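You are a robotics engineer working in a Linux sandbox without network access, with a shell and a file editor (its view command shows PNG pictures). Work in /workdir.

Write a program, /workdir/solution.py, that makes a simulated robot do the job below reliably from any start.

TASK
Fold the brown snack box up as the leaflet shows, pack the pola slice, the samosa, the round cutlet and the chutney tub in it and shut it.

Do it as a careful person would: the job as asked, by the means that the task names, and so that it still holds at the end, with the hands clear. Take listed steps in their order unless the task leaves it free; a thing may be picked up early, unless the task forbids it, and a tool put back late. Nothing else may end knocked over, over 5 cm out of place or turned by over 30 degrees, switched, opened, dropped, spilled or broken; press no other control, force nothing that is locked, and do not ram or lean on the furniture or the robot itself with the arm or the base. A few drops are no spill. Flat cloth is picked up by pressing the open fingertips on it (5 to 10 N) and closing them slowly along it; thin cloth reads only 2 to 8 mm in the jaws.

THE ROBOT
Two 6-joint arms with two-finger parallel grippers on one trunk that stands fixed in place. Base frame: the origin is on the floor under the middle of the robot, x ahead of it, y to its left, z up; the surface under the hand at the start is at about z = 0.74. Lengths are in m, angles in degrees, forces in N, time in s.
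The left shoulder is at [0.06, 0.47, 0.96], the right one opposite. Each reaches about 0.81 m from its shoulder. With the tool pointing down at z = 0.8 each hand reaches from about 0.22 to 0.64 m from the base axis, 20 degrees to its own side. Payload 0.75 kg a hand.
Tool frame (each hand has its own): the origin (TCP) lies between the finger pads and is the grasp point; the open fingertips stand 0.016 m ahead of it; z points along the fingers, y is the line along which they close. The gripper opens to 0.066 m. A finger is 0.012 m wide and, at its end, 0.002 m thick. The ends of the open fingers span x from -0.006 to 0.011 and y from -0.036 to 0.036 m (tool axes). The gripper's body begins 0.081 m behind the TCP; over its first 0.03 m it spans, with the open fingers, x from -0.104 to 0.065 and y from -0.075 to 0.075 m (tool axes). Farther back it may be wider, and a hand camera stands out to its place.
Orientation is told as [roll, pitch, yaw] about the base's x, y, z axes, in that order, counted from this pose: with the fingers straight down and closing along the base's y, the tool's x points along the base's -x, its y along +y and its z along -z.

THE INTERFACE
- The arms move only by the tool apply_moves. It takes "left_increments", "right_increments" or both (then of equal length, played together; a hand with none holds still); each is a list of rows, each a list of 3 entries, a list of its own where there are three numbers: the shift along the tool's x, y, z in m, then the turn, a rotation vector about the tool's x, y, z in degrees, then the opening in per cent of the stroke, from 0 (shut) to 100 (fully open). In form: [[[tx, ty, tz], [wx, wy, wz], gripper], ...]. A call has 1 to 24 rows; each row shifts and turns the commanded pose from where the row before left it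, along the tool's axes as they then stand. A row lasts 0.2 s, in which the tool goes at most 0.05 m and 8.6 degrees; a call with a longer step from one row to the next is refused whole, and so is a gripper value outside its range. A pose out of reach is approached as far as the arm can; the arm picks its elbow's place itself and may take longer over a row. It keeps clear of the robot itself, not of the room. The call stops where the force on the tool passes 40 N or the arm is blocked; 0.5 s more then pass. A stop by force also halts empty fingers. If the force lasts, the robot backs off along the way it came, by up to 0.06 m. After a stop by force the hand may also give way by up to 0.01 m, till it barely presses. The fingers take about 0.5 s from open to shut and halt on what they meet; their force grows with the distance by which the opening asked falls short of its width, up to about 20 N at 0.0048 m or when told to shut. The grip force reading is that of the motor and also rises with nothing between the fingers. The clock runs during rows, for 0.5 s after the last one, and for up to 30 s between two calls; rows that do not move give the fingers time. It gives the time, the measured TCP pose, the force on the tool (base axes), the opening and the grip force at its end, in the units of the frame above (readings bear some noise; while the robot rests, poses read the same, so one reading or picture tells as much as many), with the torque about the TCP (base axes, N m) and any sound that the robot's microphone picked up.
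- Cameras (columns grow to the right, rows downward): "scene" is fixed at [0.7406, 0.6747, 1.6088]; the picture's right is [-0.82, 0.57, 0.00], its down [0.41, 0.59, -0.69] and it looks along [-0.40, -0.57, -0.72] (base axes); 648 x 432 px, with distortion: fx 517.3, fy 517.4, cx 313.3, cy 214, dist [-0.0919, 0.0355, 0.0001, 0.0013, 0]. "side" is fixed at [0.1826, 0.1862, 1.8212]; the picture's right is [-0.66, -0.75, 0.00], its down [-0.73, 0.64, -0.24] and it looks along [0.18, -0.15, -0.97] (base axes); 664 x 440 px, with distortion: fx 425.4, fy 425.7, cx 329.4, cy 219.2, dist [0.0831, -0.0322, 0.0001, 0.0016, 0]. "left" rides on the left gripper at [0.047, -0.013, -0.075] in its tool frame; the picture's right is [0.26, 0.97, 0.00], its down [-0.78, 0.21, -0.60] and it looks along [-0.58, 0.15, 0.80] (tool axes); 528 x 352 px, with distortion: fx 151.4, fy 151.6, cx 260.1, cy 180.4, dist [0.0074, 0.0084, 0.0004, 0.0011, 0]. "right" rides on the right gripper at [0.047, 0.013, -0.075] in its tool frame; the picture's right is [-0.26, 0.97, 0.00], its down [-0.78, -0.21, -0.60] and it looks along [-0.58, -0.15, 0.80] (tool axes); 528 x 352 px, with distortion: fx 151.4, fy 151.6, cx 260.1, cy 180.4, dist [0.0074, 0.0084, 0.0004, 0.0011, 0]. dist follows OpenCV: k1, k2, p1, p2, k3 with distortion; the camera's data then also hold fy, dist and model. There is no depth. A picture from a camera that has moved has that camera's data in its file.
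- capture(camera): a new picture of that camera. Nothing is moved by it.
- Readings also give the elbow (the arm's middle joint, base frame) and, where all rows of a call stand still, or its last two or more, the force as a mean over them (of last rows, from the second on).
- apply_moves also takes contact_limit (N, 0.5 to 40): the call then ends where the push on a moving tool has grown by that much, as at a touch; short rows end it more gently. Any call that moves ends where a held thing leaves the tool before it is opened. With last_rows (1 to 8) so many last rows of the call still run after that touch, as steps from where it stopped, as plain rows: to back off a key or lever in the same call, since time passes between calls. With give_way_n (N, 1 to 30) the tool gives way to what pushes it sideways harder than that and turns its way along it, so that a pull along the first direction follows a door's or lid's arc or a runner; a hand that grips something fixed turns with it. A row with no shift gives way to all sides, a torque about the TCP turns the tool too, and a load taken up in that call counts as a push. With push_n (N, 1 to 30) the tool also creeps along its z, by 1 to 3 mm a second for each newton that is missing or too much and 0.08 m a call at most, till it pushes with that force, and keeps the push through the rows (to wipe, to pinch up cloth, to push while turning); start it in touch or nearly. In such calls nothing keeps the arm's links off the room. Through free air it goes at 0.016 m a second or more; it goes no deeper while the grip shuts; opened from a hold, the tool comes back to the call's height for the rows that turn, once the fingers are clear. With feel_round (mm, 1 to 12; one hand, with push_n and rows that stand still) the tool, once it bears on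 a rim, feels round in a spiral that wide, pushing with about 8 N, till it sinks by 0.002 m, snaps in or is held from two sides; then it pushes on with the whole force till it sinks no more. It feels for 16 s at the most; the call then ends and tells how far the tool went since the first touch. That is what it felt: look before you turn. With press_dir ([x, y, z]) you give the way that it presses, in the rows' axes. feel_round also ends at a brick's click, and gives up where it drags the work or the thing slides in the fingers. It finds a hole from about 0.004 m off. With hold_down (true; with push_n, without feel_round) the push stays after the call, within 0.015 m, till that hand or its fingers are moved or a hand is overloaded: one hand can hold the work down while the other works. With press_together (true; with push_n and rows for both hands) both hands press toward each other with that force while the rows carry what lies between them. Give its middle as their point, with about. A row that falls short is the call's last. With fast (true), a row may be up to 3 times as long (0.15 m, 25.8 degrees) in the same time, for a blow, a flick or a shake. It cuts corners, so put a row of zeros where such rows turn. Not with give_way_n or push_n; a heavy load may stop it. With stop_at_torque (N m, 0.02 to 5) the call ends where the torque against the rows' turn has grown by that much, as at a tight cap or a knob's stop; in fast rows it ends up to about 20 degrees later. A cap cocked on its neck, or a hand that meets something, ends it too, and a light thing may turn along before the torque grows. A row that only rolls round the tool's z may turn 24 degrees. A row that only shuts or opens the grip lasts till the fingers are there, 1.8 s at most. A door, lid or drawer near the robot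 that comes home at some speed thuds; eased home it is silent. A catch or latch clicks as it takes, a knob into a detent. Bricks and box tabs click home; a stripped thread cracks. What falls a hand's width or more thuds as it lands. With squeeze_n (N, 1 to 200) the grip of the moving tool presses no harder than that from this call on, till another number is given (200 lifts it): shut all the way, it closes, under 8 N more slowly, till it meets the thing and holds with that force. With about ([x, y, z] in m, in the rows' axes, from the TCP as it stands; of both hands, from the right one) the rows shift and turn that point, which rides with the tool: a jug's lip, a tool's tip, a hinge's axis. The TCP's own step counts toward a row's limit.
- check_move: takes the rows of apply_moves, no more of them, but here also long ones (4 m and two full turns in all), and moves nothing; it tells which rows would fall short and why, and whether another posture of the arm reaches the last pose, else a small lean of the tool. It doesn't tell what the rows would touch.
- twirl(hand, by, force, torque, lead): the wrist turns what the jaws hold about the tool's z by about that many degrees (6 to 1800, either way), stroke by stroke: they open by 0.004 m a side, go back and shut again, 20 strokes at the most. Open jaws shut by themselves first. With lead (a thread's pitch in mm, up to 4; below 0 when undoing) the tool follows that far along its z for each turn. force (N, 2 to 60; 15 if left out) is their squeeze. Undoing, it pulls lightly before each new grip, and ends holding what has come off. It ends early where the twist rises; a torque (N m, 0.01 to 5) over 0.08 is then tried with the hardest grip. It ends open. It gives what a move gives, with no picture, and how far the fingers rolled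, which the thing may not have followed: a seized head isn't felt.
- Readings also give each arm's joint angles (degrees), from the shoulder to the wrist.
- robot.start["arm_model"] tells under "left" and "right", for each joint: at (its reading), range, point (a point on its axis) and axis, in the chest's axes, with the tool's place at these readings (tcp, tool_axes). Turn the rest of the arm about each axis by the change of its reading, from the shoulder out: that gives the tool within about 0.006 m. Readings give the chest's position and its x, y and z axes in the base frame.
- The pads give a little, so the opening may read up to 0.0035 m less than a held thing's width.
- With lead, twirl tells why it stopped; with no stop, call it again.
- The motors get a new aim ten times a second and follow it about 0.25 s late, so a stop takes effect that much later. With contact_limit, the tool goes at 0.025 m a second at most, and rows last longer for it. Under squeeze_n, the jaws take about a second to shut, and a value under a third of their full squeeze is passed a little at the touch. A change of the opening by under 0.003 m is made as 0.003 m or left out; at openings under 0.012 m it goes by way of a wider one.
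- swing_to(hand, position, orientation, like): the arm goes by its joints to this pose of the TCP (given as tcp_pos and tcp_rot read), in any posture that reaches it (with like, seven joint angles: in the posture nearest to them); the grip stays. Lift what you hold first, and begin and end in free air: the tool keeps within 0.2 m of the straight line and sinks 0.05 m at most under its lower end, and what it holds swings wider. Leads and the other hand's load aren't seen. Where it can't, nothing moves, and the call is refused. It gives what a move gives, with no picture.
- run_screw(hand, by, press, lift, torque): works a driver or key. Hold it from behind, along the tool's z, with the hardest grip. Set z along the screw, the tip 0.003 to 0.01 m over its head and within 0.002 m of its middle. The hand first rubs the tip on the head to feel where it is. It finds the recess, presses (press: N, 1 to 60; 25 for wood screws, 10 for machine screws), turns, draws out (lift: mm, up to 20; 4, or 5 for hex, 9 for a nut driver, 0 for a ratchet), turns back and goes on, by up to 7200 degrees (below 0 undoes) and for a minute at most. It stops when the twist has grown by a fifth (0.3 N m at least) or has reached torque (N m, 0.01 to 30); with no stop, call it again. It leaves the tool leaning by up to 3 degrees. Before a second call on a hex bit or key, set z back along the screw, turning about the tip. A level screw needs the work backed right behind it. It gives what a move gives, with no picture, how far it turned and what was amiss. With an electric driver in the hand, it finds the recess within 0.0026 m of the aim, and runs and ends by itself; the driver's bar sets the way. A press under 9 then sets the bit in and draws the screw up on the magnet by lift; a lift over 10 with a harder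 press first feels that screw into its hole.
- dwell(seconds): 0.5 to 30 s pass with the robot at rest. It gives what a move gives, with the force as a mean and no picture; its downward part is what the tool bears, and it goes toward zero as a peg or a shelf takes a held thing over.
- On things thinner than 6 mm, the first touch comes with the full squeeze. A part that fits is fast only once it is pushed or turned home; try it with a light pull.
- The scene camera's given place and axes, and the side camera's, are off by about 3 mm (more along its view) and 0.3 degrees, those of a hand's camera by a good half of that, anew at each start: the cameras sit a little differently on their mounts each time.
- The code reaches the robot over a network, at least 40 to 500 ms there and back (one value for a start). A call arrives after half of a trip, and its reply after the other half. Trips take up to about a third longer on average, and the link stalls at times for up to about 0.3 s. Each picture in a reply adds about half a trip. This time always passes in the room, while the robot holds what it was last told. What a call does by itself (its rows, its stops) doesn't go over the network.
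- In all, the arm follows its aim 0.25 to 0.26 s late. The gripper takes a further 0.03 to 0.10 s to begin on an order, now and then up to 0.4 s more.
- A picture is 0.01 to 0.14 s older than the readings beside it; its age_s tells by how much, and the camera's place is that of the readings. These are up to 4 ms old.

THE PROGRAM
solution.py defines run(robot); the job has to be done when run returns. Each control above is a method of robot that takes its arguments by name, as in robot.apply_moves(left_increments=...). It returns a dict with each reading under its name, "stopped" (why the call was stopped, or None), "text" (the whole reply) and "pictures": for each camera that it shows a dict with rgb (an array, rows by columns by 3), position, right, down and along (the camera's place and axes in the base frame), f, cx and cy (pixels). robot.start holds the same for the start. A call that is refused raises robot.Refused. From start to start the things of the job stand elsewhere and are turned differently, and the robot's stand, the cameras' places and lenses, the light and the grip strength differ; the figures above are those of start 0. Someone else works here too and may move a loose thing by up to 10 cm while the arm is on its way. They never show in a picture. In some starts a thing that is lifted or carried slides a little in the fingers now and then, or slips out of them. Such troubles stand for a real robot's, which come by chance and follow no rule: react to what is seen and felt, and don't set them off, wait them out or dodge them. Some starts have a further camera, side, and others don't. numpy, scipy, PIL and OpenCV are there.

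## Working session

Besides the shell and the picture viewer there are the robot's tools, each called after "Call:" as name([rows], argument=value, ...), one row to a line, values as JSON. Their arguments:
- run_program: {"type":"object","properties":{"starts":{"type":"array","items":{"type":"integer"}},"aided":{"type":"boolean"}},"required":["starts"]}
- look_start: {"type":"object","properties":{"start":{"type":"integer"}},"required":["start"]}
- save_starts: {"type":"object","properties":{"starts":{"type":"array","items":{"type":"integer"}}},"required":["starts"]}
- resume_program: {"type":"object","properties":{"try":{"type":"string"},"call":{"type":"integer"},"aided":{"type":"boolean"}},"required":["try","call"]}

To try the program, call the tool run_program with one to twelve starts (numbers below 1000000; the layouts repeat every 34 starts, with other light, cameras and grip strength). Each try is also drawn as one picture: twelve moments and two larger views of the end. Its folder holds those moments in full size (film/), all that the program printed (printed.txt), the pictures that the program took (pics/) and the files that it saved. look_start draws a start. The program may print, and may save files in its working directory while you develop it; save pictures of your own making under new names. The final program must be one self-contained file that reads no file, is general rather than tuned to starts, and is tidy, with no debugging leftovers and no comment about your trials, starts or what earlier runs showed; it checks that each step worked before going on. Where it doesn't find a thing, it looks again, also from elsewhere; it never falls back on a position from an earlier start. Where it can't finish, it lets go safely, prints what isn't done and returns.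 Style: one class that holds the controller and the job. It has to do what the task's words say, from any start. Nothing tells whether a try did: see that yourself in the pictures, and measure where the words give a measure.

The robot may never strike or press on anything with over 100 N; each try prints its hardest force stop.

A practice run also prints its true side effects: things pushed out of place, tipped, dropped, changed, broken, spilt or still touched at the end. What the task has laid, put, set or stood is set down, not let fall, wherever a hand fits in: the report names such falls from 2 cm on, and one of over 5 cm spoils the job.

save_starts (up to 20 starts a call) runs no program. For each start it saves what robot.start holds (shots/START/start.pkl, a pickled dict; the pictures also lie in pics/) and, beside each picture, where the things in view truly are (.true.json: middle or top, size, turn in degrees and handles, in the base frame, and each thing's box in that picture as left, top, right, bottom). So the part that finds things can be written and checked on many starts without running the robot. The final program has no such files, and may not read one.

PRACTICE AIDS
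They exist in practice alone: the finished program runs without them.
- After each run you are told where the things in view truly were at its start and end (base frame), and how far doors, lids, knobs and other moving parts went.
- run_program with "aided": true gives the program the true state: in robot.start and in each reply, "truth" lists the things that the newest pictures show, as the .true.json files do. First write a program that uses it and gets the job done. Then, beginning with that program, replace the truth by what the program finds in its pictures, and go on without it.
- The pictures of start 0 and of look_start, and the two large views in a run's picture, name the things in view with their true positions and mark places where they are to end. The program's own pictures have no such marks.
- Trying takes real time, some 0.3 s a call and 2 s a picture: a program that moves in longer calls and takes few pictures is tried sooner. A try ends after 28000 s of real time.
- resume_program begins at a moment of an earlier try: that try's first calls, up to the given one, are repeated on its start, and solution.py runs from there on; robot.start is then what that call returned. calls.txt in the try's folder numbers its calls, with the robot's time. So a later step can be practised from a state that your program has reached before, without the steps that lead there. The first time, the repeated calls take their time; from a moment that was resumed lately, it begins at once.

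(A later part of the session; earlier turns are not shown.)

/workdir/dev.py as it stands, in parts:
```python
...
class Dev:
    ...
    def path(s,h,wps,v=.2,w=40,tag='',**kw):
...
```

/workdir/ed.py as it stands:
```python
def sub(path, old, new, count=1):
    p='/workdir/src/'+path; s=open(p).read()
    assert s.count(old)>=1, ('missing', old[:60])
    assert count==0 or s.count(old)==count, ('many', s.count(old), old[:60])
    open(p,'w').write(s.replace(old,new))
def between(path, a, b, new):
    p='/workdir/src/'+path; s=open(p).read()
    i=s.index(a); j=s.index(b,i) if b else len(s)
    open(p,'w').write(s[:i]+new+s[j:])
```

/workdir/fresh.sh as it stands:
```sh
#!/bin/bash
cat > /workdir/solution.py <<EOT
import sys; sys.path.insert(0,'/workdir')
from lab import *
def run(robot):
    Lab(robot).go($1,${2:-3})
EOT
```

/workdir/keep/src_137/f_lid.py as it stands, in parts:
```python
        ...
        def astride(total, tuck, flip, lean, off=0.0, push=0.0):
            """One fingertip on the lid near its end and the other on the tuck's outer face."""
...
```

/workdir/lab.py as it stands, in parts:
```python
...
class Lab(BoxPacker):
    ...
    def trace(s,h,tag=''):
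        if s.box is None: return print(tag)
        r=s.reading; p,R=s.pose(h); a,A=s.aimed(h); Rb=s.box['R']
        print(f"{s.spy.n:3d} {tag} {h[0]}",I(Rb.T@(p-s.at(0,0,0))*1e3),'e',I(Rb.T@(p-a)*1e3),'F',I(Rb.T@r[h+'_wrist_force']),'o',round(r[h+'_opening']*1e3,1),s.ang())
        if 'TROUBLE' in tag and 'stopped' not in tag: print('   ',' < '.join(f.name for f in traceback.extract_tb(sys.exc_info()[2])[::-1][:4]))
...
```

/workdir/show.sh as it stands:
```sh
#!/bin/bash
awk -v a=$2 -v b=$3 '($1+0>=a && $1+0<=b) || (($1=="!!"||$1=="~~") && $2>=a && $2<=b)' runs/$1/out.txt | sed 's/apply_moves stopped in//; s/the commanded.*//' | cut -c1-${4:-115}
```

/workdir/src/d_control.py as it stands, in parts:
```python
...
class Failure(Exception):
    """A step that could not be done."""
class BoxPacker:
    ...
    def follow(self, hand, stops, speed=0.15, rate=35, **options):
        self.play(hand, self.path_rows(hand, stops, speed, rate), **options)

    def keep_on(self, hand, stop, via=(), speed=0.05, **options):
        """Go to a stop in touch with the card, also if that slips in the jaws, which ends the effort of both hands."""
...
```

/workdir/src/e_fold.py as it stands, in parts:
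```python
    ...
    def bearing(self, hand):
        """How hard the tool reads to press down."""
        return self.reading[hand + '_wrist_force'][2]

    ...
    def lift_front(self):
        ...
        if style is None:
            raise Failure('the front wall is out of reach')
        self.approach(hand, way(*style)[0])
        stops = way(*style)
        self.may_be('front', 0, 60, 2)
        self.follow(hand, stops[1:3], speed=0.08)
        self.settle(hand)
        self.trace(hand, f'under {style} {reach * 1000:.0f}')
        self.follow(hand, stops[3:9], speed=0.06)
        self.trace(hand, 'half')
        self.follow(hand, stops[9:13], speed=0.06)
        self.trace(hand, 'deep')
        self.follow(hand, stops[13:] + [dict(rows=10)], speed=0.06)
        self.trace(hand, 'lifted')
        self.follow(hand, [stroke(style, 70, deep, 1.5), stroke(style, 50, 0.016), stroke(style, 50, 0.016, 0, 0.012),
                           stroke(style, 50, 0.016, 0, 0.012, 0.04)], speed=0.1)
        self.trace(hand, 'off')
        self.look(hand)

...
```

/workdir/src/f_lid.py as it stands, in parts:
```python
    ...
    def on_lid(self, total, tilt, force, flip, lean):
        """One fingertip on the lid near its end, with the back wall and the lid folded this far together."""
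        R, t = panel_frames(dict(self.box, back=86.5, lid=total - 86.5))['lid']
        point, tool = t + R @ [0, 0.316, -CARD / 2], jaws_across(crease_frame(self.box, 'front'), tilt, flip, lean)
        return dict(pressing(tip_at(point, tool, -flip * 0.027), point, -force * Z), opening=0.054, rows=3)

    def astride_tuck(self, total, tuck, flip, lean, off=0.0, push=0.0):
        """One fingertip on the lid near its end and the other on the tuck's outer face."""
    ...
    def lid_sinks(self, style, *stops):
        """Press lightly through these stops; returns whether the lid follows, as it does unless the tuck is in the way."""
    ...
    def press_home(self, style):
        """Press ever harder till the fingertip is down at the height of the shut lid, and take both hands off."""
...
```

```bash
cd /workdir; cut -c1-120 runs/139_start1024/out.txt | sed 's/apply_moves stopped in//' | tail -52
```

```text
== shutting the lid
815 FIT 103 0.68 d -2,3 -0.6 
822 stop r -1,-113,16 e -1,0,-2 F 2,-1,12 o 59.7 back=31 T=389,38,0
826 risen (-1, 0) 17 l 2,58,151 e 2,1,-1 F -3,5,1 o 60.1 back=90 lid=30 T=390,36,0
829 pushed l -1,30,100 e -1,-2,0 F 1,-1,2 o 60.1 lid=64 nbe=90 T=390,30,0
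834 FIT 270 0.87 d 0,0 0.1 back=88/90
839 astride (1, 0) r -3,-74,126 e 0,0,0 F 4,6,0 o 46.0 lid=68
847 stop l -2,112,17 e -2,-1,-1 F 0,2,14 o 59.7 back=90 tuck=62 T=390,26,0
848 tuck r -2,-75,122 e 1,-1,-1 F 4,5,-1 o 46.0 back=87 lid=72 tuck=64
849 tuck r -2,-75,119 e 1,0,0 F 5,4,0 o 43.3 back=85 lid=74 tuck=70
850 tuck r -2,-75,116 e 1,1,0 F 5,2,1 o 40.6 tuck=78
851 tuck r -3,-76,112 e 0,0,0 F 4,2,0 o 40.6 lid=75 tuck=83
852 down 163 r -3,-77,106 e 0,1,0 F 4,1,-1 o 40.6 lid=77 tuck=84
853 down 165 r -3,-78,102 e 0,1,1 F 1,-2,2 o 40.6 lid=78
854 down 168 r -4,-80,93 e -1,1,0 F 1,-1,2 o 36.7 back=86 lid=81 tuck=86 fw=93
855 down 171 r -3,-80,91 e 0,2,6 F -2,-7,14 o 37.1 
856 press (172, -25, 1) r -5,-91,76 e -2,1,-1 F 4,4,0 o 54.2 back=89 lid=83 tuck=62
857 press (174, -10, 2) r -4,-92,77 e -1,-1,-2 F -4,-4,2 o 54.2 back=90 lid=84 tuck=58
858 press (176, -5, 2) r -4,-91,75 e -1,-2,-2 F -4,-5,2 o 54.2 lid=86 tuck=49
859 press (178, 0, 3) r -4,-90,73 e -1,-1,0 F -4,-5,6 o 53.8 lid=87 tuck=37
860 home 4 r -4,-89,68 e -1,0,4 F -3,-3,13 o 53.0 lid=89 tuck=12
861 home 8 r -4,-89,67 e -1,0,3 F -2,-3,16 o 53.4 top=83 inner=96 tuck=4
862 home 12 r -4,-89,67 e -1,0,3 F -1,-1,19 o 53.4 top=88 inner=92 lid=90 tuck=3
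865 TROUBLE Failure('the lid does not go right down') l -3,149,99 e -3,-6,2 F 3,-2,-2 o 60.1 inner=91 back=84 lid=69 tuc
    press_home < tuck_in < shut_lid < attempt
872 BADFIT 288 0.82 d -1,2 0.3 top=79/89! inner=100/91! back=51/82! lid=55/63! tuck=64/21!
874 BADFIT 437 0.82 d -1,2 0.2 top=80/89! inner=100/91! back=51/82! tuck=93/23!
879 FIT 351 0.70 d -1,3 0.2 top=80/89! inner=100/91! back=51/82! tuck=93/23!
886 stop r -1,-114,16 e -1,-1,-2 F -1,-2,13 o 60.1 back=51 lid=55 tuck=23 nbe=88 fbe=88 T=390,27,0
889 risen (-1, 0) 17 l 4,62,150 e 4,5,-2 F -3,8,1 o 60.1 back=65 lid=60 nbe=95 fbe=95 T=394,21,-1 tilt=1
892 pushed l 6,31,110 e 6,-2,11 F -2,4,12 o 60.1 back=66 nbe=99 fbe=100 fw=92 T=398,-37,1 tilt=0
897 BADFIT 138 0.48 d 0,1 0.2 inner=100/91! back=76/61! tuck=94/57!
897 TROUBLE Failure('the box has moved') l 1,105,106 e 7,7,6 F -4,14,16 o 60.1 back=61 lid=62 tuck=57 nbe=90 fbe=91 T=39
    approach < tuck_in < shut_lid < attempt
904 BADFIT 262 0.87 d -1,1 -0.0 inner=100/91! back=53/55 lid=61/58 tuck=91/27!
906 BADFIT 378 0.76 d -1,1 -0.1 inner=100/91! back=52/55 tuck=91/27!
911 FIT 323 0.75 d -1,1 0.0 inner=100/91! tuck=89/27!
918 stop r 3,-110,26 e 3,2,8 F -4,-11,37 o 60.5 back=53 lid=58 tuck=27 nbe=87 fbe=89 T=394,-39,-3
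   !! 921  row 11 (right hand): the force on the tool passed its limit at 41 N (the readin []
921 TROUBLE Failure('the left arm was stopped') l 12,77,147 e 0,0,0 F 3,-1,2 o 60.5 back=65 lid=60 nbe=96 fw=90 T=403,-4
931 BADFIT 263 0.87 d 0,2 0.6 inner=100/91! back=53/65! tuck=92/27!
933 BADFIT 365 0.75 d 0,2 0.7 inner=100/91! back=53/65! tuck=93/27!
938 FIT 319 0.76 d 0,1 0.7 inner=100/91! back=53/65! tuck=90/27!
945 stop r 3,-110,25 e 3,2,7 F -2,-7,33 o 60.1 back=53 lid=58 ns=90 nbe=90 T=405,-36,-8 tilt=0
   !! 948  row 12 (right hand): the force on the tool passed its limit at 43 N (the readin []
948 TROUBLE Failure('the left arm was stopped') l 14,76,147 e 0,0,0 F 4,0,1 o 60.5 back=66 lid=60 nbe=102 fw=89 T=417,-4
GAVE UP
```

```bash
cd /workdir && python3 - <<'EOF'
import sys; sys.path.insert(0,'/workdir')
from ed import *
between('f_lid.py',"        for curled in self.curls():","    def lid_sinks(",'''        total = max(total, 158)
        for curled in self.curls():
            if self.lower_tuck(style, total, tuck, curled) or curled > CURLED + 6:
                if self.lid_sinks(style, (172, -25, 1), (174, -10, 2), (176, -5, 2), (178, 0, 3)):
                    return self.press_home(style)
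                self.keep_on(hand, astride(165, 80, *style, 0.008), [self.on_lid(165, -20, 0, *style)])
            total, tuck = 164, 85
        raise Failure('the tuck does not go in')

    def curls(self):
        return (CURLED, CURLED + 6, CURLED + 10)

    def lower_tuck(self, style, start, tuck, curled):
        """Curl the tuck and lower the lid; returns whether the tuck has gone behind the front wall, not onto it."""
        hand, high, bearings = 'right', max(start, 161), []
        for t in (0.25, 0.5, 0.75, 1):
            self.keep_on(hand, self.astride_tuck(start + t * (high - start), tuck + t * (curled - tuck), *style, push=3 * t),
                         rate=20)
            self.trace(hand, 'tuck')
        for total in np.maximum((163, 165, 168, 171), high):
            self.keep_on(hand, self.astride_tuck(total, curled - 0.5 * (total - 161), *style, push=3))
            self.trace(hand, f'down {total}')
            bearings.append(self.bearing(hand))
        return bearings[-1] < bearings[1] + 6.5

''')
EOF
```

```text
(no output)
```

Call:
resume_program(try="runs/137_start1024", call=813, aided=true)

```text
start 1024: the program ran to its end; ended at 1440 s after 65 calls; force stops 0; side effects: none; picture: runs/140_start1024/film.png
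truly, at the start (base frame, m): brown snack box middle [0.41, 0.144, 0.741], turned -25.0 degrees; pola slice middle [0.382, -0.2, 0.761], turned 85.0 degrees; brown snack box inside top [0.411, 0.145, 0.743], turned -25.0 degrees; samosa middle [0.464, -0.207, 0.759], turned 85.0 degrees; round cutlet middle [0.548, -0.214, 0.759], turned -95.0 degrees; chutney tub middle [0.631, -0.221, 0.761], turned 85.0 degrees; small white board middle [0.506, -0.21, 0.745], turned 85.0 degrees; brown snack box front wall middle [0.357, 0.03, 0.741], turned to -0.0 degrees (shut 90.0, open 0.0); brown snack box wall top middle [0.345, 0.005, 0.741], turned to -0.0 degrees (shut 90.0, open 0.0); brown snack box left front ear middle [0.247, 0.079, 0.741], turned to -0.0 degrees (shut 90.0, open 0.0); brown snack box inner wall middle [0.334, -0.019, 0.741], turned to 0.0 degrees (shut 90.0, open 0.0); brown snack box left side middle [0.301, 0.195, 0.741], turned to 0.0 degrees (shut 90.0, open 0.0); brown snack box right front ear middle [0.465, -0.023, 0.741], turned to -0.0 degrees (shut 90.0, open 0.0); brown snack box right side middle [0.519, 0.092, 0.741], turned to 0.0 degrees (shut 90.0, open 0.0); brown snack box back wall middle [0.463, 0.258, 0.741], turned to -0.0 degrees (shut 90.0, open 0.0); brown snack box left back ear middle [0.354, 0.308, 0.741], turned to 0.0 degrees (shut 90.0, open 0.0)
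truly, at the end (base frame, m): brown snack box middle [0.391, 0.018, 0.741], turned 1.0 degrees; pola slice middle [0.43, 0.06, 0.754], turned -93.0 degrees; brown snack box inside top [0.391, 0.02, 0.743], turned 1.0 degrees; small white board middle [0.506, -0.21, 0.745], turned 85.0 degrees; green napkin middle [0.638, -0.414, 0.763], its own corners [[0.653, -0.417, 0.741], [0.671, -0.31, 0.741], [0.606, -0.345, 0.754], [0.621, -0.533, 0.741]], 23% lying open; brown snack box wall top middle [0.392, -0.08, 0.79], turned to 81.1 degrees (shut 90.0, open 0.0); brown snack box front wall middle [0.392, -0.083, 0.766], turned to 89.5 degrees (shut 90.0, open 0.0)
truly, parts that move: brown snack box front wall turns from 90 (shut) to 0 (open) degrees: -0 at the start, -0 to 89.5 on the way, 89.5 at the end; brown snack box wall top turns from 90 (shut) to 0 (open) degrees: -0 at the start, -0 to 81.1 on the way, 81.1 at the end; brown snack box left front ear turns from 90 (shut) to 0 (open) degrees: -0 at the start, -0 to -0 on the way, -0 at the end; brown snack box inner wall turns from 90 (shut) to 0 (open) degrees: 0 at the start, 0 to 99.2 on the way, 98.8 at the end; brown snack box left side turns from 90 (shut) to 0 (open) degrees: 0 at the start, 0 to 89.5 on the way, 89.5 at the end; brown snack box right front ear turns from 90 (shut) to 0 (open) degrees: -0 at the start, -0 to -0 on the way, -0 at the end; brown snack box right side turns from 90 (shut) to 0 (open) degrees: 0 at the start, 0 to 89.5 on the way, 89.5 at the end; brown snack box back wall turns from 90 (shut) to 0 (open) degrees: -0 at the start, -0 to 90.5 on the way, 87.5 at the end
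```

```bash
cd /workdir; cut -c1-120 runs/140_start1024/out.txt | sed 's/apply_moves stopped in//' | tail -n +9 | head -50
```

```text
844 tuck r -2,-75,122 e 1,-1,-1 F 5,4,0 o 46.0 back=86 lid=72 tuck=64
845 tuck r -2,-75,119 e 1,0,0 F 5,4,0 o 43.3 back=85 lid=74 tuck=70
846 tuck r -3,-75,116 e 0,1,0 F 6,2,0 o 40.6 tuck=78
847 tuck r -3,-74,112 e 0,2,0 F 4,2,1 o 40.6 lid=75 tuck=86
848 down 163 r -4,-76,106 e -1,2,0 F 5,2,0 o 40.6 lid=77 T=390,25,0
849 down 165 r -4,-77,100 e -1,2,-1 F 0,-2,3 o 40.6 lid=79
850 down 168 r -4,-79,92 e -1,2,-1 F 0,-2,1 o 36.3 back=86 lid=81 tuck=88 fw=93
851 down 171 r -4,-79,89 e -1,3,5 F -2,-7,13 o 36.7 T=391,26,0
852 tuck r -3,-80,101 e 0,-2,-2 F 4,2,0 o 39.0 lid=79 tuck=81 T=390,25,0
853 tuck r -3,-79,100 e 0,-2,-2 F 3,1,-1 o 36.7 tuck=89 T=391,25,0
854 tuck r -3,-79,100 e 0,-2,-2 F 3,0,-1 o 33.9 tuck=97
855 tuck r -3,-77,99 e 0,-1,-2 F 4,-2,-1 o 31.6 tuck=109
856 down 164 r -3,-78,100 e 0,-1,-2 F -1,-5,-2 o 31.6 tuck=106
857 down 165 r -3,-78,98 e 0,-1,-1 F -2,-7,2 o 31.6 
858 down 168 r -3,-80,89 e 0,-1,-2 F -2,-7,1 o 31.6 lid=82 tuck=102
859 down 171 r -3,-80,83 e 0,0,0 F 1,-4,3 o 30.0 lid=84 tuck=106 T=391,26,0
860 press (172, -25, 1) r -6,-88,76 e -3,3,-1 F -3,-3,2 o 54.2 tuck=90 T=391,18,1
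861 press (174, -10, 2) r -5,-89,78 e -2,2,-2 F -4,-3,1 o 54.2 lid=86
862 press (176, -5, 2) r -5,-89,75 e -2,1,-1 F -3,-3,1 o 54.2 lid=88
863 press (178, 0, 3) r -5,-88,70 e -2,1,-3 F -4,-3,2 o 54.2 back=87 lid=91 tuck=88
864 home 4 r -5,-89,61 e -2,0,-3 F -1,0,4 o 53.8 lid=94 tuck=86 ns=89
874 BADFIT 221 0.82 d -1,3 -0.2 back=88/88 lid=87/94! tuck=45/85!
876 BADFIT 408 0.89 d -1,3 -0.1 back=88/88 tuck=77/85!
dump 876 step 13 real 116s
DONE
```

```bash
cd /workdir && python3 - <<'EOF'
import sys; sys.path.insert(0,'/workdir')
from ed import *
sub('f_lid.py','''        for curled in self.curls():
            if self.lower_tuck(style, total, tuck, curled) or curled > CURLED + 6:
''','''        for more in (0, 6, 10):
            if self.lower_tuck(style, total, tuck, CURLED + more) or more == 10:
''')
sub('f_lid.py','''    def curls(self):
        return (CURLED, CURLED + 6, CURLED + 10)

''','')
sub('e_fold.py','''        self.follow(hand, stops[3:9], speed=0.06)
        self.trace(hand, 'half')
        self.follow(hand, stops[9:13], speed=0.06)
        self.trace(hand, 'deep')
        self.follow(hand, stops[13:] + [dict(rows=10)], speed=0.06)
''','''        self.follow(hand, stops[3:13], speed=0.06)
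        self.trace(hand, 'deep')
        self.follow(hand, stops[13:] + [dict(rows=10)], speed=0.06)
''')
EOF
./fresh.sh 13 7
```

```text
(no output)
```

Call:
run_program(starts=[1033,1037,1042,1043,1044,1046,1047,1048,1049,1050,1051,1052], aided=true)

```text
start 1033: the program ran to its end; ended at 1625 s after 982 calls; force stops 1, the hardest at 40 N; side effects: none; picture: runs/141_start1033/film.png
truly, at the start (base frame, m): brown snack box middle [0.472, 0.078, 0.741], turned -19.0 degrees; pola slice middle [0.658, -0.2, 0.761], turned -87.0 degrees; brown snack box inside top [0.472, 0.08, 0.743], turned -19.0 degrees; samosa middle [0.575, -0.205, 0.759], turned -87.0 degrees; round cutlet middle [0.491, -0.21, 0.759], turned 93.0 degrees; chutney tub middle [0.408, -0.214, 0.761], turned -87.0 degrees; brown snack box left side middle [0.357, 0.117, 0.741], turned to 0.0 degrees (shut 90.0, open 0.0); brown snack box left front ear middle [0.316, -0.003, 0.741], turned to -0.0 degrees (shut 90.0, open 0.0); brown snack box front wall middle [0.431, -0.041, 0.741], turned to -0.0 degrees (shut 90.0, open 0.0); brown snack box left back ear middle [0.398, 0.236, 0.741], turned to 0.0 degrees (shut 90.0, open 0.0); brown snack box wall top middle [0.422, -0.067, 0.741], turned to -0.0 degrees (shut 90.0, open 0.0); small white board middle [0.533, -0.207, 0.745], turned -87.0 degrees; brown snack box inner wall middle [0.413, -0.092, 0.741], turned to 0.0 degrees (shut 90.0, open 0.0); brown snack box back wall middle [0.512, 0.197, 0.741], turned to -0.0 degrees (shut 90.0, open 0.0); brown snack box right side middle [0.586, 0.039, 0.741], turned to 0.0 degrees (shut 90.0, open 0.0); brown snack box right front ear middle [0.544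, -0.081, 0.741], turned to -0.0 degrees (shut 90.0, open 0.0)
truly, at the end (base frame, m): brown snack box middle [0.396, 0.03, 0.741], turned 0.0 degrees; brown snack box inside top [0.396, 0.032, 0.743], turned 0.0 degrees; samosa middle [0.356, 0.071, 0.752], turned -12.0 degrees; chutney tub middle [0.356, -0.009, 0.754], turned -57.0 degrees; small white board middle [0.538, -0.207, 0.745], turned -87.0 degrees; brown snack box wall top middle [0.396, -0.068, 0.79], turned to 80.1 degrees (shut 90.0, open 0.0); brown snack box left front ear middle [0.329, -0.069, 0.766], turned to 89.6 degrees (shut 90.0, open 0.0)
truly, parts that move: brown snack box left side turns from 90 (shut) to 0 (open) degrees: 0 at the start, 0 to 147 on the way, 89.6 at the end; brown snack box left front ear turns from 90 (shut) to 0 (open) degrees: -0 at the start, -28.9 to 153.2 on the way, 89.6 at the end; brown snack box front wall turns from 90 (shut) to 0 (open) degrees: -0 at the start, -0.2 to 90.7 on the way, 89.5 at the end; brown snack box left back ear turns from 90 (shut) to 0 (open) degrees: 0 at the start, -28.9 to 157.3 on the way, 90.1 at the end; brown snack box wall top turns from 90 (shut) to 0 (open) degrees: -0 at the start, -0.1 to 97.7 on the way, 80.1 at the end; brown snack box inner wall turns from 90 (shut) to 0 (open) degrees: 0 at the start, -0.6 to 109.2 on the way, 98.9 at the end; brown snack box back wall turns from 90 (shut) to 0 (open) degrees: -0 at the start, -0.6 to 90.5 on the way, 87.5 at the end; brown snack box right side turns from 90 (shut) to 0 (open) degrees: 0 at the start, 0 to 147.3 on the way, 89.6 at the end

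start 1037: the program ran to its end; ended at 1610 s after 987 calls; force stops 2, the hardest at 42 N; side effects: none; picture: runs/141_start1037/film.png
truly, at the start (base frame, m): brown snack box middle [0.393, 0.122, 0.741], turned 32.0 degrees; pola slice middle [0.539, -0.192, 0.761], turned -101.0 degrees; brown snack box inside top [0.392, 0.124, 0.743], turned 32.0 degrees; samosa middle [0.458, -0.177, 0.759], turned -101.0 degrees; round cutlet middle [0.375, -0.16, 0.759], turned 79.0 degrees; chutney tub middle [0.294, -0.144, 0.761], turned -101.0 degrees; small white board middle [0.416, -0.169, 0.745], turned -101.0 degrees; brown snack box left front ear middle [0.358, -0.05, 0.741], turned to -0.0 degrees (shut 90.0, open 0.0); brown snack box left side middle [0.291, 0.058, 0.741], turned to 0.0 degrees (shut 90.0, open 0.0); brown snack box back wall middle [0.327, 0.229, 0.741], turned to -0.0 degrees (shut 90.0, open 0.0); brown snack box left back ear middle [0.225, 0.165, 0.741], turned to 0.0 degrees (shut 90.0, open 0.0); brown snack box inner wall middle [0.488, -0.031, 0.741], turned to 0.0 degrees (shut 90.0, open 0.0); brown snack box front wall middle [0.46, 0.015, 0.741], turned to -0.0 degrees (shut 90.0, open 0.0); brown snack box wall top middle [0.474, -0.008, 0.741], turned to -0.0 degrees (shut 90.0, open 0.0); brown snack box right side middle [0.496, 0.186, 0.741], turned to 0.0 degrees (shut 90.0, open 0.0); brown snack box right back ear middle [0.429, 0.292, 0.741], turned to 0.0 degrees (shut 90.0, open 0.0)
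truly, at the end (base frame, m): brown snack box middle [0.381, 0.031, 0.741], turned 0.0 degrees; pola slice middle [0.429, 0.08, 0.754], turned -136.0 degrees; brown snack box inside top [0.381, 0.033, 0.743], turned 0.0 degrees; round cutlet middle [0.423, -0.01, 0.752], turned -74.0 degrees; chutney tub middle [0.342, -0.008, 0.754], turned -102.0 degrees; green napkin middle [0.538, -0.413, 0.763], its own corners [[0.553, -0.417, 0.741], [0.571, -0.31, 0.741], [0.506, -0.345, 0.754], [0.521, -0.533, 0.741]], 23% lying open; small white board middle [0.419, -0.168, 0.745], turned -102.0 degrees; brown snack box wall top middle [0.38, -0.067, 0.79], turned to 80.1 degrees (shut 90.0, open 0.0)
truly, parts that move: brown snack box left front ear turns from 90 (shut) to 0 (open) degrees: -0 at the start, -57.3 to 152.6 on the way, 89.6 at the end; brown snack box left side turns from 90 (shut) to 0 (open) degrees: 0 at the start, 0 to 154.1 on the way, 89.8 at the end; brown snack box back wall turns from 90 (shut) to 0 (open) degrees: -0 at the start, -0.5 to 90.5 on the way, 87.5 at the end; brown snack box left back ear turns from 90 (shut) to 0 (open) degrees: 0 at the start, -57.3 to 156.7 on the way, 89.4 at the end; brown snack box inner wall turns from 90 (shut) to 0 (open) degrees: 0 at the start, -0.1 to 111.6 on the way, 98.9 at the end; brown snack box front wall turns from 90 (shut) to 0 (open) degrees: -0 at the start, -0.2 to 90.5 on the way, 89.5 at the end; brown snack box wall top turns from 90 (shut) to 0 (open) degrees: -0 at the start, -1 to 97.4 on the way, 80.1 at the end; brown snack box right side turns from 90 (shut) to 0 (open) degrees: 0 at the start, 0 to 149 on the way, 89.6 at the end

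start 1042: the program ran to its end; ended at 1591 s after 936 calls; force stops 4, the hardest at 40 N; side effects: none; picture: runs/141_start1042/film.png
truly, at the start (base frame, m): brown snack box middle [0.396, 0.133, 0.741], turned -22.0 degrees; pola slice middle [0.551, -0.187, 0.761], turned -94.0 degrees; brown snack box inside top [0.397, 0.135, 0.743], turned -22.0 degrees; samosa middle [0.469, -0.183, 0.759], turned -94.0 degrees; round cutlet middle [0.384, -0.177, 0.759], turned 86.0 degrees; chutney tub middle [0.302, -0.172, 0.761], turned -94.0 degrees; small white board middle [0.426, -0.18, 0.745], turned -94.0 degrees; brown snack box left side middle [0.284, 0.179, 0.741], turned to 0.0 degrees (shut 90.0, open 0.0); brown snack box front wall middle [0.348, 0.017, 0.741], turned to -0.0 degrees (shut 90.0, open 0.0); brown snack box left front ear middle [0.236, 0.061, 0.741], turned to -0.0 degrees (shut 90.0, open 0.0); brown snack box wall top middle [0.338, -0.009, 0.741], turned to -0.0 degrees (shut 90.0, open 0.0); brown snack box inner wall middle [0.328, -0.033, 0.741], turned to 0.0 degrees (shut 90.0, open 0.0); brown snack box right front ear middle [0.459, -0.031, 0.741], turned to -0.0 degrees (shut 90.0, open 0.0); brown snack box right side middle [0.508, 0.087, 0.741], turned to 0.0 degrees (shut 90.0, open 0.0); brown snack box back wall middle [0.444, 0.249, 0.741], turned to -0.0 degrees (shut 90.0, open 0.0); brown snack box left back ear middle [0.332, 0.295, 0.741], turned to 0.0 degrees (shut 90.0, open 0.0)
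truly, at the end (base frame, m): brown snack box middle [0.387, 0.027, 0.741], turned 0.0 degrees; pola slice middle [0.44, 0.074, 0.754], turned -120.0 degrees; brown snack box inside top [0.387, 0.028, 0.743], turned 0.0 degrees; round cutlet middle [0.428, -0.015, 0.752], turned -5.0 degrees; chutney tub middle [0.35, -0.01, 0.754], turned -94.0 degrees; small white board middle [0.426, -0.18, 0.745], turned -94.0 degrees; green napkin middle [0.638, -0.414, 0.763], its own corners [[0.653, -0.417, 0.741], [0.671, -0.31, 0.741], [0.606, -0.345, 0.754], [0.621, -0.533, 0.741]], 23% lying open; brown snack box wall top middle [0.387, -0.072, 0.79], turned to 80.1 degrees (shut 90.0, open 0.0); brown snack box front wall middle [0.387, -0.075, 0.766], turned to 89.5 degrees (shut 90.0, open 0.0)
truly, parts that move: brown snack box left side turns from 90 (shut) to 0 (open) degrees: 0 at the start, 0 to 153.4 on the way, 89.9 at the end; brown snack box front wall turns from 90 (shut) to 0 (open) degrees: -0 at the start, -0.2 to 90.6 on the way, 89.5 at the end; brown snack box left front ear turns from 90 (shut) to 0 (open) degrees: -0 at the start, -54.2 to 152.6 on the way, 89.6 at the end; brown snack box wall top turns from 90 (shut) to 0 (open) degrees: -0 at the start, -1 to 97.7 on the way, 80.1 at the end; brown snack box inner wall turns from 90 (shut) to 0 (open) degrees: 0 at the start, -0.7 to 110.9 on the way, 99 at the end; brown snack box right front ear turns from 90 (shut) to 0 (open) degrees: -0 at the start, -31.9 to 153.5 on the way, 89.6 at the end; brown snack box right side turns from 90 (shut) to 0 (open) degrees: 0 at the start, 0 to 147.8 on the way, 89.6 at the end; brown snack box back wall turns from 90 (shut) to 0 (open) degrees: -0 at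 the start, -0.5 to 90.5 on the way, 87.5 at the end

start 1043: the program ran to its end; ended at 1572 s after 956 calls; force stops 0; side effects: none; picture: runs/141_start1043/film.png
truly, at the start (base frame, m): brown snack box middle [0.358, 0.072, 0.741], turned -17.0 degrees; pola slice middle [0.334, -0.202, 0.761], turned 84.0 degrees; brown snack box inside top [0.359, 0.074, 0.743], turned -17.0 degrees; samosa middle [0.416, -0.21, 0.759], turned 84.0 degrees; round cutlet middle [0.5, -0.219, 0.759], turned -96.0 degrees; chutney tub middle [0.582, -0.227, 0.761], turned 84.0 degrees; small white board middle [0.458, -0.214, 0.745], turned 84.0 degrees; brown snack box left side middle [0.243, 0.108, 0.741], turned to 0.0 degrees (shut 90.0, open 0.0); brown snack box front wall middle [0.321, -0.048, 0.741], turned to -0.0 degrees (shut 90.0, open 0.0); brown snack box left front ear middle [0.205, -0.014, 0.741], turned to -0.0 degrees (shut 90.0, open 0.0); brown snack box wall top middle [0.313, -0.074, 0.741], turned to -0.0 degrees (shut 90.0, open 0.0); brown snack box inner wall middle [0.305, -0.1, 0.741], turned to 0.0 degrees (shut 90.0, open 0.0); brown snack box back wall middle [0.396, 0.192, 0.741], turned to -0.0 degrees (shut 90.0, open 0.0); green napkin middle [0.588, -0.464, 0.763], its own corners [[0.603, -0.467, 0.741], [0.621, -0.36, 0.741], [0.556, -0.395, 0.754], [0.571, -0.583, 0.741]], 23% lying open; brown snack box right front ear middle [0.436, -0.085, 0.741], turned to -0.0 degrees (shut 90.0, open 0.0); brown snack box right side middle [0.474, 0.036, 0.741], turned to 0.0 degrees (shut 90.0, open 0.0)
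truly, at the end (base frame, m): brown snack box middle [0.393, 0.027, 0.741], turned 1.0 degrees; pola slice middle [0.433, 0.07, 0.754], turned -92.0 degrees; brown snack box inside top [0.393, 0.028, 0.743], turned 1.0 degrees; samosa middle [0.357, 0.066, 0.752], turned -16.0 degrees; chutney tub middle [0.353, -0.015, 0.754], turned 114.0 degrees; green napkin middle [0.588, -0.464, 0.763], its own corners [[0.603, -0.467, 0.741], [0.621, -0.36, 0.741], [0.556, -0.395, 0.754], [0.571, -0.583, 0.741]], 23% lying open; small white board middle [0.458, -0.214, 0.745], turned 84.0 degrees; brown snack box wall top middle [0.395, -0.072, 0.79], turned to 80.9 degrees (shut 90.0, open 0.0)
truly, parts that move: brown snack box left side turns from 90 (shut) to 0 (open) degrees: 0 at the start, 0 to 156.8 on the way, 89.8 at the end; brown snack box front wall turns from 90 (shut) to 0 (open) degrees: -0 at the start, -0.2 to 90.5 on the way, 89.5 at the end; brown snack box left front ear turns from 90 (shut) to 0 (open) degrees: -0 at the start, -64.9 to 151.4 on the way, 89.6 at the end; brown snack box wall top turns from 90 (shut) to 0 (open) degrees: -0 at the start, -0.1 to 97.3 on the way, 80.9 at the end; brown snack box inner wall turns from 90 (shut) to 0 (open) degrees: 0 at the start, -0.1 to 113.2 on the way, 98.6 at the end; brown snack box back wall turns from 90 (shut) to 0 (open) degrees: -0 at the start, -0.7 to 90.5 on the way, 87.5 at the end; brown snack box right front ear turns from 90 (shut) to 0 (open) degrees: -0 at the start, -31.2 to 151.5 on the way, 89.6 at the end; brown snack box right side turns from 90 (shut) to 0 (open) degrees: 0 at the start, 0 to 147.6 on the way, 89.5 at the end

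start 1044: the program ran to its end; ended at 1481 s after 907 calls; force stops 4, the hardest at 49 N; side effects: none; picture: runs/141_start1044/film.png
truly, at the start (base frame, m): brown snack box middle [0.432, 0.162, 0.741], turned -7.0 degrees; pola slice middle [0.349, -0.217, 0.761], turned 85.0 degrees; brown snack box inside top [0.433, 0.164, 0.743], turned -7.0 degrees; samosa middle [0.432, -0.223, 0.759], turned 85.0 degrees; round cutlet middle [0.516, -0.23, 0.759], turned -95.0 degrees; chutney tub middle [0.598, -0.237, 0.761], turned 85.0 degrees; brown snack box left front ear middle [0.296, 0.052, 0.741], turned to -0.0 degrees (shut 90.0, open 0.0); small white board middle [0.474, -0.227, 0.745], turned 85.0 degrees; brown snack box inner wall middle [0.409, -0.016, 0.741], turned to 0.0 degrees (shut 90.0, open 0.0); brown snack box left side middle [0.313, 0.178, 0.741], turned to 0.0 degrees (shut 90.0, open 0.0); brown snack box wall top middle [0.413, 0.011, 0.741], turned to -0.0 degrees (shut 90.0, open 0.0); brown snack box front wall middle [0.416, 0.038, 0.741], turned to -0.0 degrees (shut 90.0, open 0.0); brown snack box left back ear middle [0.329, 0.302, 0.741], turned to 0.0 degrees (shut 90.0, open 0.0); brown snack box right front ear middle [0.535, 0.02, 0.741], turned to -0.0 degrees (shut 90.0, open 0.0); brown snack box back wall middle [0.449, 0.287, 0.741], turned to -0.0 degrees (shut 90.0, open 0.0); brown snack box right side middle [0.552, 0.147, 0.741], turned to 0.0 degrees (shut 90.0, open 0.0)
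truly, at the end (base frame, m): brown snack box middle [0.391, 0.026, 0.741], turned 1.0 degrees; pola slice middle [0.429, 0.073, 0.754], turned -93.0 degrees; brown snack box inside top [0.391, 0.028, 0.743], turned 1.0 degrees; samosa middle [0.355, 0.07, 0.752], turned -14.0 degrees; small white board middle [0.474, -0.226, 0.745], turned 85.0 degrees; green napkin middle [0.638, -0.414, 0.763], its own corners [[0.653, -0.417, 0.741], [0.671, -0.31, 0.741], [0.606, -0.345, 0.754], [0.621, -0.533, 0.741]], 23% lying open; brown snack box wall top middle [0.392, -0.073, 0.79], turned to 80.3 degrees (shut 90.0, open 0.0); brown snack box left front ear middle [0.325, -0.073, 0.766], turned to 89.6 degrees (shut 90.0, open 0.0); brown snack box front wall middle [0.392, -0.076, 0.766], turned to 89.5 degrees (shut 90.0, open 0.0)
truly, parts that move: brown snack box left front ear turns from 90 (shut) to 0 (open) degrees: -0 at the start, -30.3 to 153.3 on the way, 89.6 at the end; brown snack box inner wall turns from 90 (shut) to 0 (open) degrees: 0 at the start, -0.1 to 110.7 on the way, 98.8 at the end; brown snack box left side turns from 90 (shut) to 0 (open) degrees: 0 at the start, 0 to 147.3 on the way, 89.5 at the end; brown snack box wall top turns from 90 (shut) to 0 (open) degrees: -0 at the start, -1.1 to 97.9 on the way, 80.3 at the end; brown snack box front wall turns from 90 (shut) to 0 (open) degrees: -0 at the start, -0.2 to 90.6 on the way, 89.5 at the end; brown snack box left back ear turns from 90 (shut) to 0 (open) degrees: 0 at the start, -30.2 to 157.8 on the way, 89.7 at the end; brown snack box right front ear turns from 90 (shut) to 0 (open) degrees: -0 at the start, -38.2 to 151.9 on the way, 89.6 at the end; brown snack box back wall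 turns from 90 (shut) to 0 (open) degrees: -0 at the start, -0.5 to 90.5 on the way, 87.5 at the end

start 1046: the program ran to its end; ended at 1402 s after 885 calls; force stops 0; side effects: none; picture: runs/141_start1046/film.png
truly, at the start (base frame, m): brown snack box middle [0.439, 0.092, 0.741], turned 12.0 degrees; pola slice middle [0.559, -0.199, 0.761], turned -86.0 degrees; brown snack box inside top [0.438, 0.094, 0.743], turned 12.0 degrees; samosa middle [0.476, -0.205, 0.759], turned -86.0 degrees; round cutlet middle [0.392, -0.21, 0.759], turned 94.0 degrees; chutney tub middle [0.309, -0.215, 0.761], turned -86.0 degrees; brown snack box left side middle [0.321, 0.067, 0.741], turned to 0.0 degrees (shut 90.0, open 0.0); brown snack box left front ear middle [0.347, -0.058, 0.741], turned to -0.0 degrees (shut 90.0, open 0.0); small white board middle [0.434, -0.207, 0.745], turned -86.0 degrees; brown snack box front wall middle [0.465, -0.031, 0.741], turned to -0.0 degrees (shut 90.0, open 0.0); brown snack box left back ear middle [0.295, 0.19, 0.741], turned to 0.0 degrees (shut 90.0, open 0.0); brown snack box wall top middle [0.471, -0.058, 0.741], turned to -0.0 degrees (shut 90.0, open 0.0); brown snack box back wall middle [0.412, 0.215, 0.741], turned to -0.0 degrees (shut 90.0, open 0.0); brown snack box inner wall middle [0.476, -0.084, 0.741], turned to 0.0 degrees (shut 90.0, open 0.0); brown snack box right side middle [0.557, 0.117, 0.741], turned to 0.0 degrees (shut 90.0, open 0.0); brown snack box right front ear middle [0.583, -0.007, 0.741], turned to -0.0 degrees (shut 90.0, open 0.0)
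truly, at the end (base frame, m): brown snack box middle [0.387, 0.026, 0.741], turned 0.0 degrees; pola slice middle [0.44, 0.071, 0.754], turned -109.0 degrees; brown snack box inside top [0.387, 0.028, 0.743], turned 0.0 degrees; round cutlet middle [0.427, -0.017, 0.752], turned -57.0 degrees; chutney tub middle [0.35, -0.013, 0.754], turned -72.0 degrees; small white board middle [0.434, -0.207, 0.745], turned -86.0 degrees; green napkin middle [0.638, -0.414, 0.763], its own corners [[0.653, -0.417, 0.741], [0.671, -0.31, 0.741], [0.606, -0.345, 0.754], [0.621, -0.533, 0.741]], 23% lying open; brown snack box wall top middle [0.387, -0.072, 0.79], turned to 81.7 degrees (shut 90.0, open 0.0)
truly, parts that move: brown snack box left side turns from 90 (shut) to 0 (open) degrees: 0 at the start, 0 to 152.5 on the way, 89.8 at the end; brown snack box left front ear turns from 90 (shut) to 0 (open) degrees: -0 at the start, -51.1 to 150.7 on the way, 89.6 at the end; brown snack box front wall turns from 90 (shut) to 0 (open) degrees: -0 at the start, -0.2 to 90.6 on the way, 89.5 at the end; brown snack box left back ear turns from 90 (shut) to 0 (open) degrees: 0 at the start, -51 to 153.2 on the way, 90 at the end; brown snack box wall top turns from 90 (shut) to 0 (open) degrees: -0 at the start, -1 to 98 on the way, 81.7 at the end; brown snack box back wall turns from 90 (shut) to 0 (open) degrees: -0 at the start, -1 to 90.5 on the way, 87.5 at the end; brown snack box inner wall turns from 90 (shut) to 0 (open) degrees: 0 at the start, 0 to 111.3 on the way, 98.6 at the end; brown snack box right side turns from 90 (shut) to 0 (open) degrees: 0 at the start, 0 to 145.8 on the way, 89.6 at the end

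start 1047: the program ran to its end; ended at 1465 s after 936 calls; force stops 1, the hardest at 44 N; side effects: none; picture: runs/141_start1047/film.png
truly, at the start (base frame, m): brown snack box middle [0.452, 0.177, 0.742], turned -18.0 degrees; pola slice middle [0.38, -0.231, 0.761], turned 104.0 degrees; brown snack box inside top [0.452, 0.179, 0.743], turned -18.0 degrees; samosa middle [0.46, -0.21, 0.759], turned 104.0 degrees; round cutlet middle [0.542, -0.19, 0.759], turned -76.0 degrees; chutney tub middle [0.623, -0.17, 0.761], turned 104.0 degrees; brown snack box front wall middle [0.412, 0.058, 0.742], turned to -0.0 degrees (shut 90.0, open 0.0); brown snack box wall top middle [0.403, 0.032, 0.742], turned to 0.0 degrees (shut 90.0, open 0.0); brown snack box left front ear middle [0.297, 0.095, 0.742], turned to -0.0 degrees (shut 90.0, open 0.0); brown snack box inner wall middle [0.395, 0.006, 0.742], turned to 0.0 degrees (shut 90.0, open 0.0); brown snack box left side middle [0.337, 0.216, 0.742], turned to -0.0 degrees (shut 90.0, open 0.0); small white board middle [0.501, -0.2, 0.745], turned 104.0 degrees; brown snack box right front ear middle [0.526, 0.018, 0.742], turned to -0.0 degrees (shut 90.0, open 0.0); brown snack box right side middle [0.566, 0.139, 0.742], turned to -0.0 degrees (shut 90.0, open 0.0); brown snack box back wall middle [0.491, 0.297, 0.742], turned to -0.0 degrees (shut 90.0, open 0.0); brown snack box left back ear middle [0.377, 0.334, 0.742], turned to 0.0 degrees (shut 90.0, open 0.0)
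truly, at the end (base frame, m): brown snack box middle [0.384, 0.03, 0.741], turned 0.0 degrees; pola slice middle [0.423, 0.07, 0.754], turned -90.0 degrees; brown snack box inside top [0.384, 0.032, 0.743], turned 0.0 degrees; samosa middle [0.346, 0.072, 0.752], turned -13.0 degrees; round cutlet middle [0.428, -0.013, 0.752], turned -152.0 degrees; small white board middle [0.502, -0.2, 0.745], turned 104.0 degrees; green napkin middle [0.638, -0.414, 0.763], its own corners [[0.653, -0.417, 0.741], [0.671, -0.31, 0.741], [0.606, -0.345, 0.754], [0.621, -0.533, 0.741]], 23% lying open; brown snack box wall top middle [0.384, -0.068, 0.79], turned to 81.7 degrees (shut 90.0, open 0.0)
truly, parts that move: brown snack box front wall turns from 90 (shut) to 0 (open) degrees: -0 at the start, -0.2 to 90.6 on the way, 89.5 at the end; brown snack box wall top turns from 90 (shut) to 0 (open) degrees: 0 at the start, -0.1 to 98 on the way, 81.7 at the end; brown snack box left front ear turns from 90 (shut) to 0 (open) degrees: -0 at the start, -60.1 to 152.2 on the way, 89.6 at the end; brown snack box inner wall turns from 90 (shut) to 0 (open) degrees: 0 at the start, 0 to 107.9 on the way, 97.8 at the end; brown snack box left side turns from 90 (shut) to 0 (open) degrees: -0 at the start, -0 to 155.2 on the way, 89.9 at the end; brown snack box right front ear turns from 90 (shut) to 0 (open) degrees: -0 at the start, -27.9 to 153.5 on the way, 89.6 at the end; brown snack box right side turns from 90 (shut) to 0 (open) degrees: -0 at the start, -0 to 146.7 on the way, 89.6 at the end; brown snack box back wall turns from 90 (shut) to 0 (open) degrees: -0 at the start, -1 to 90.5 on the way, 87.5 at the end

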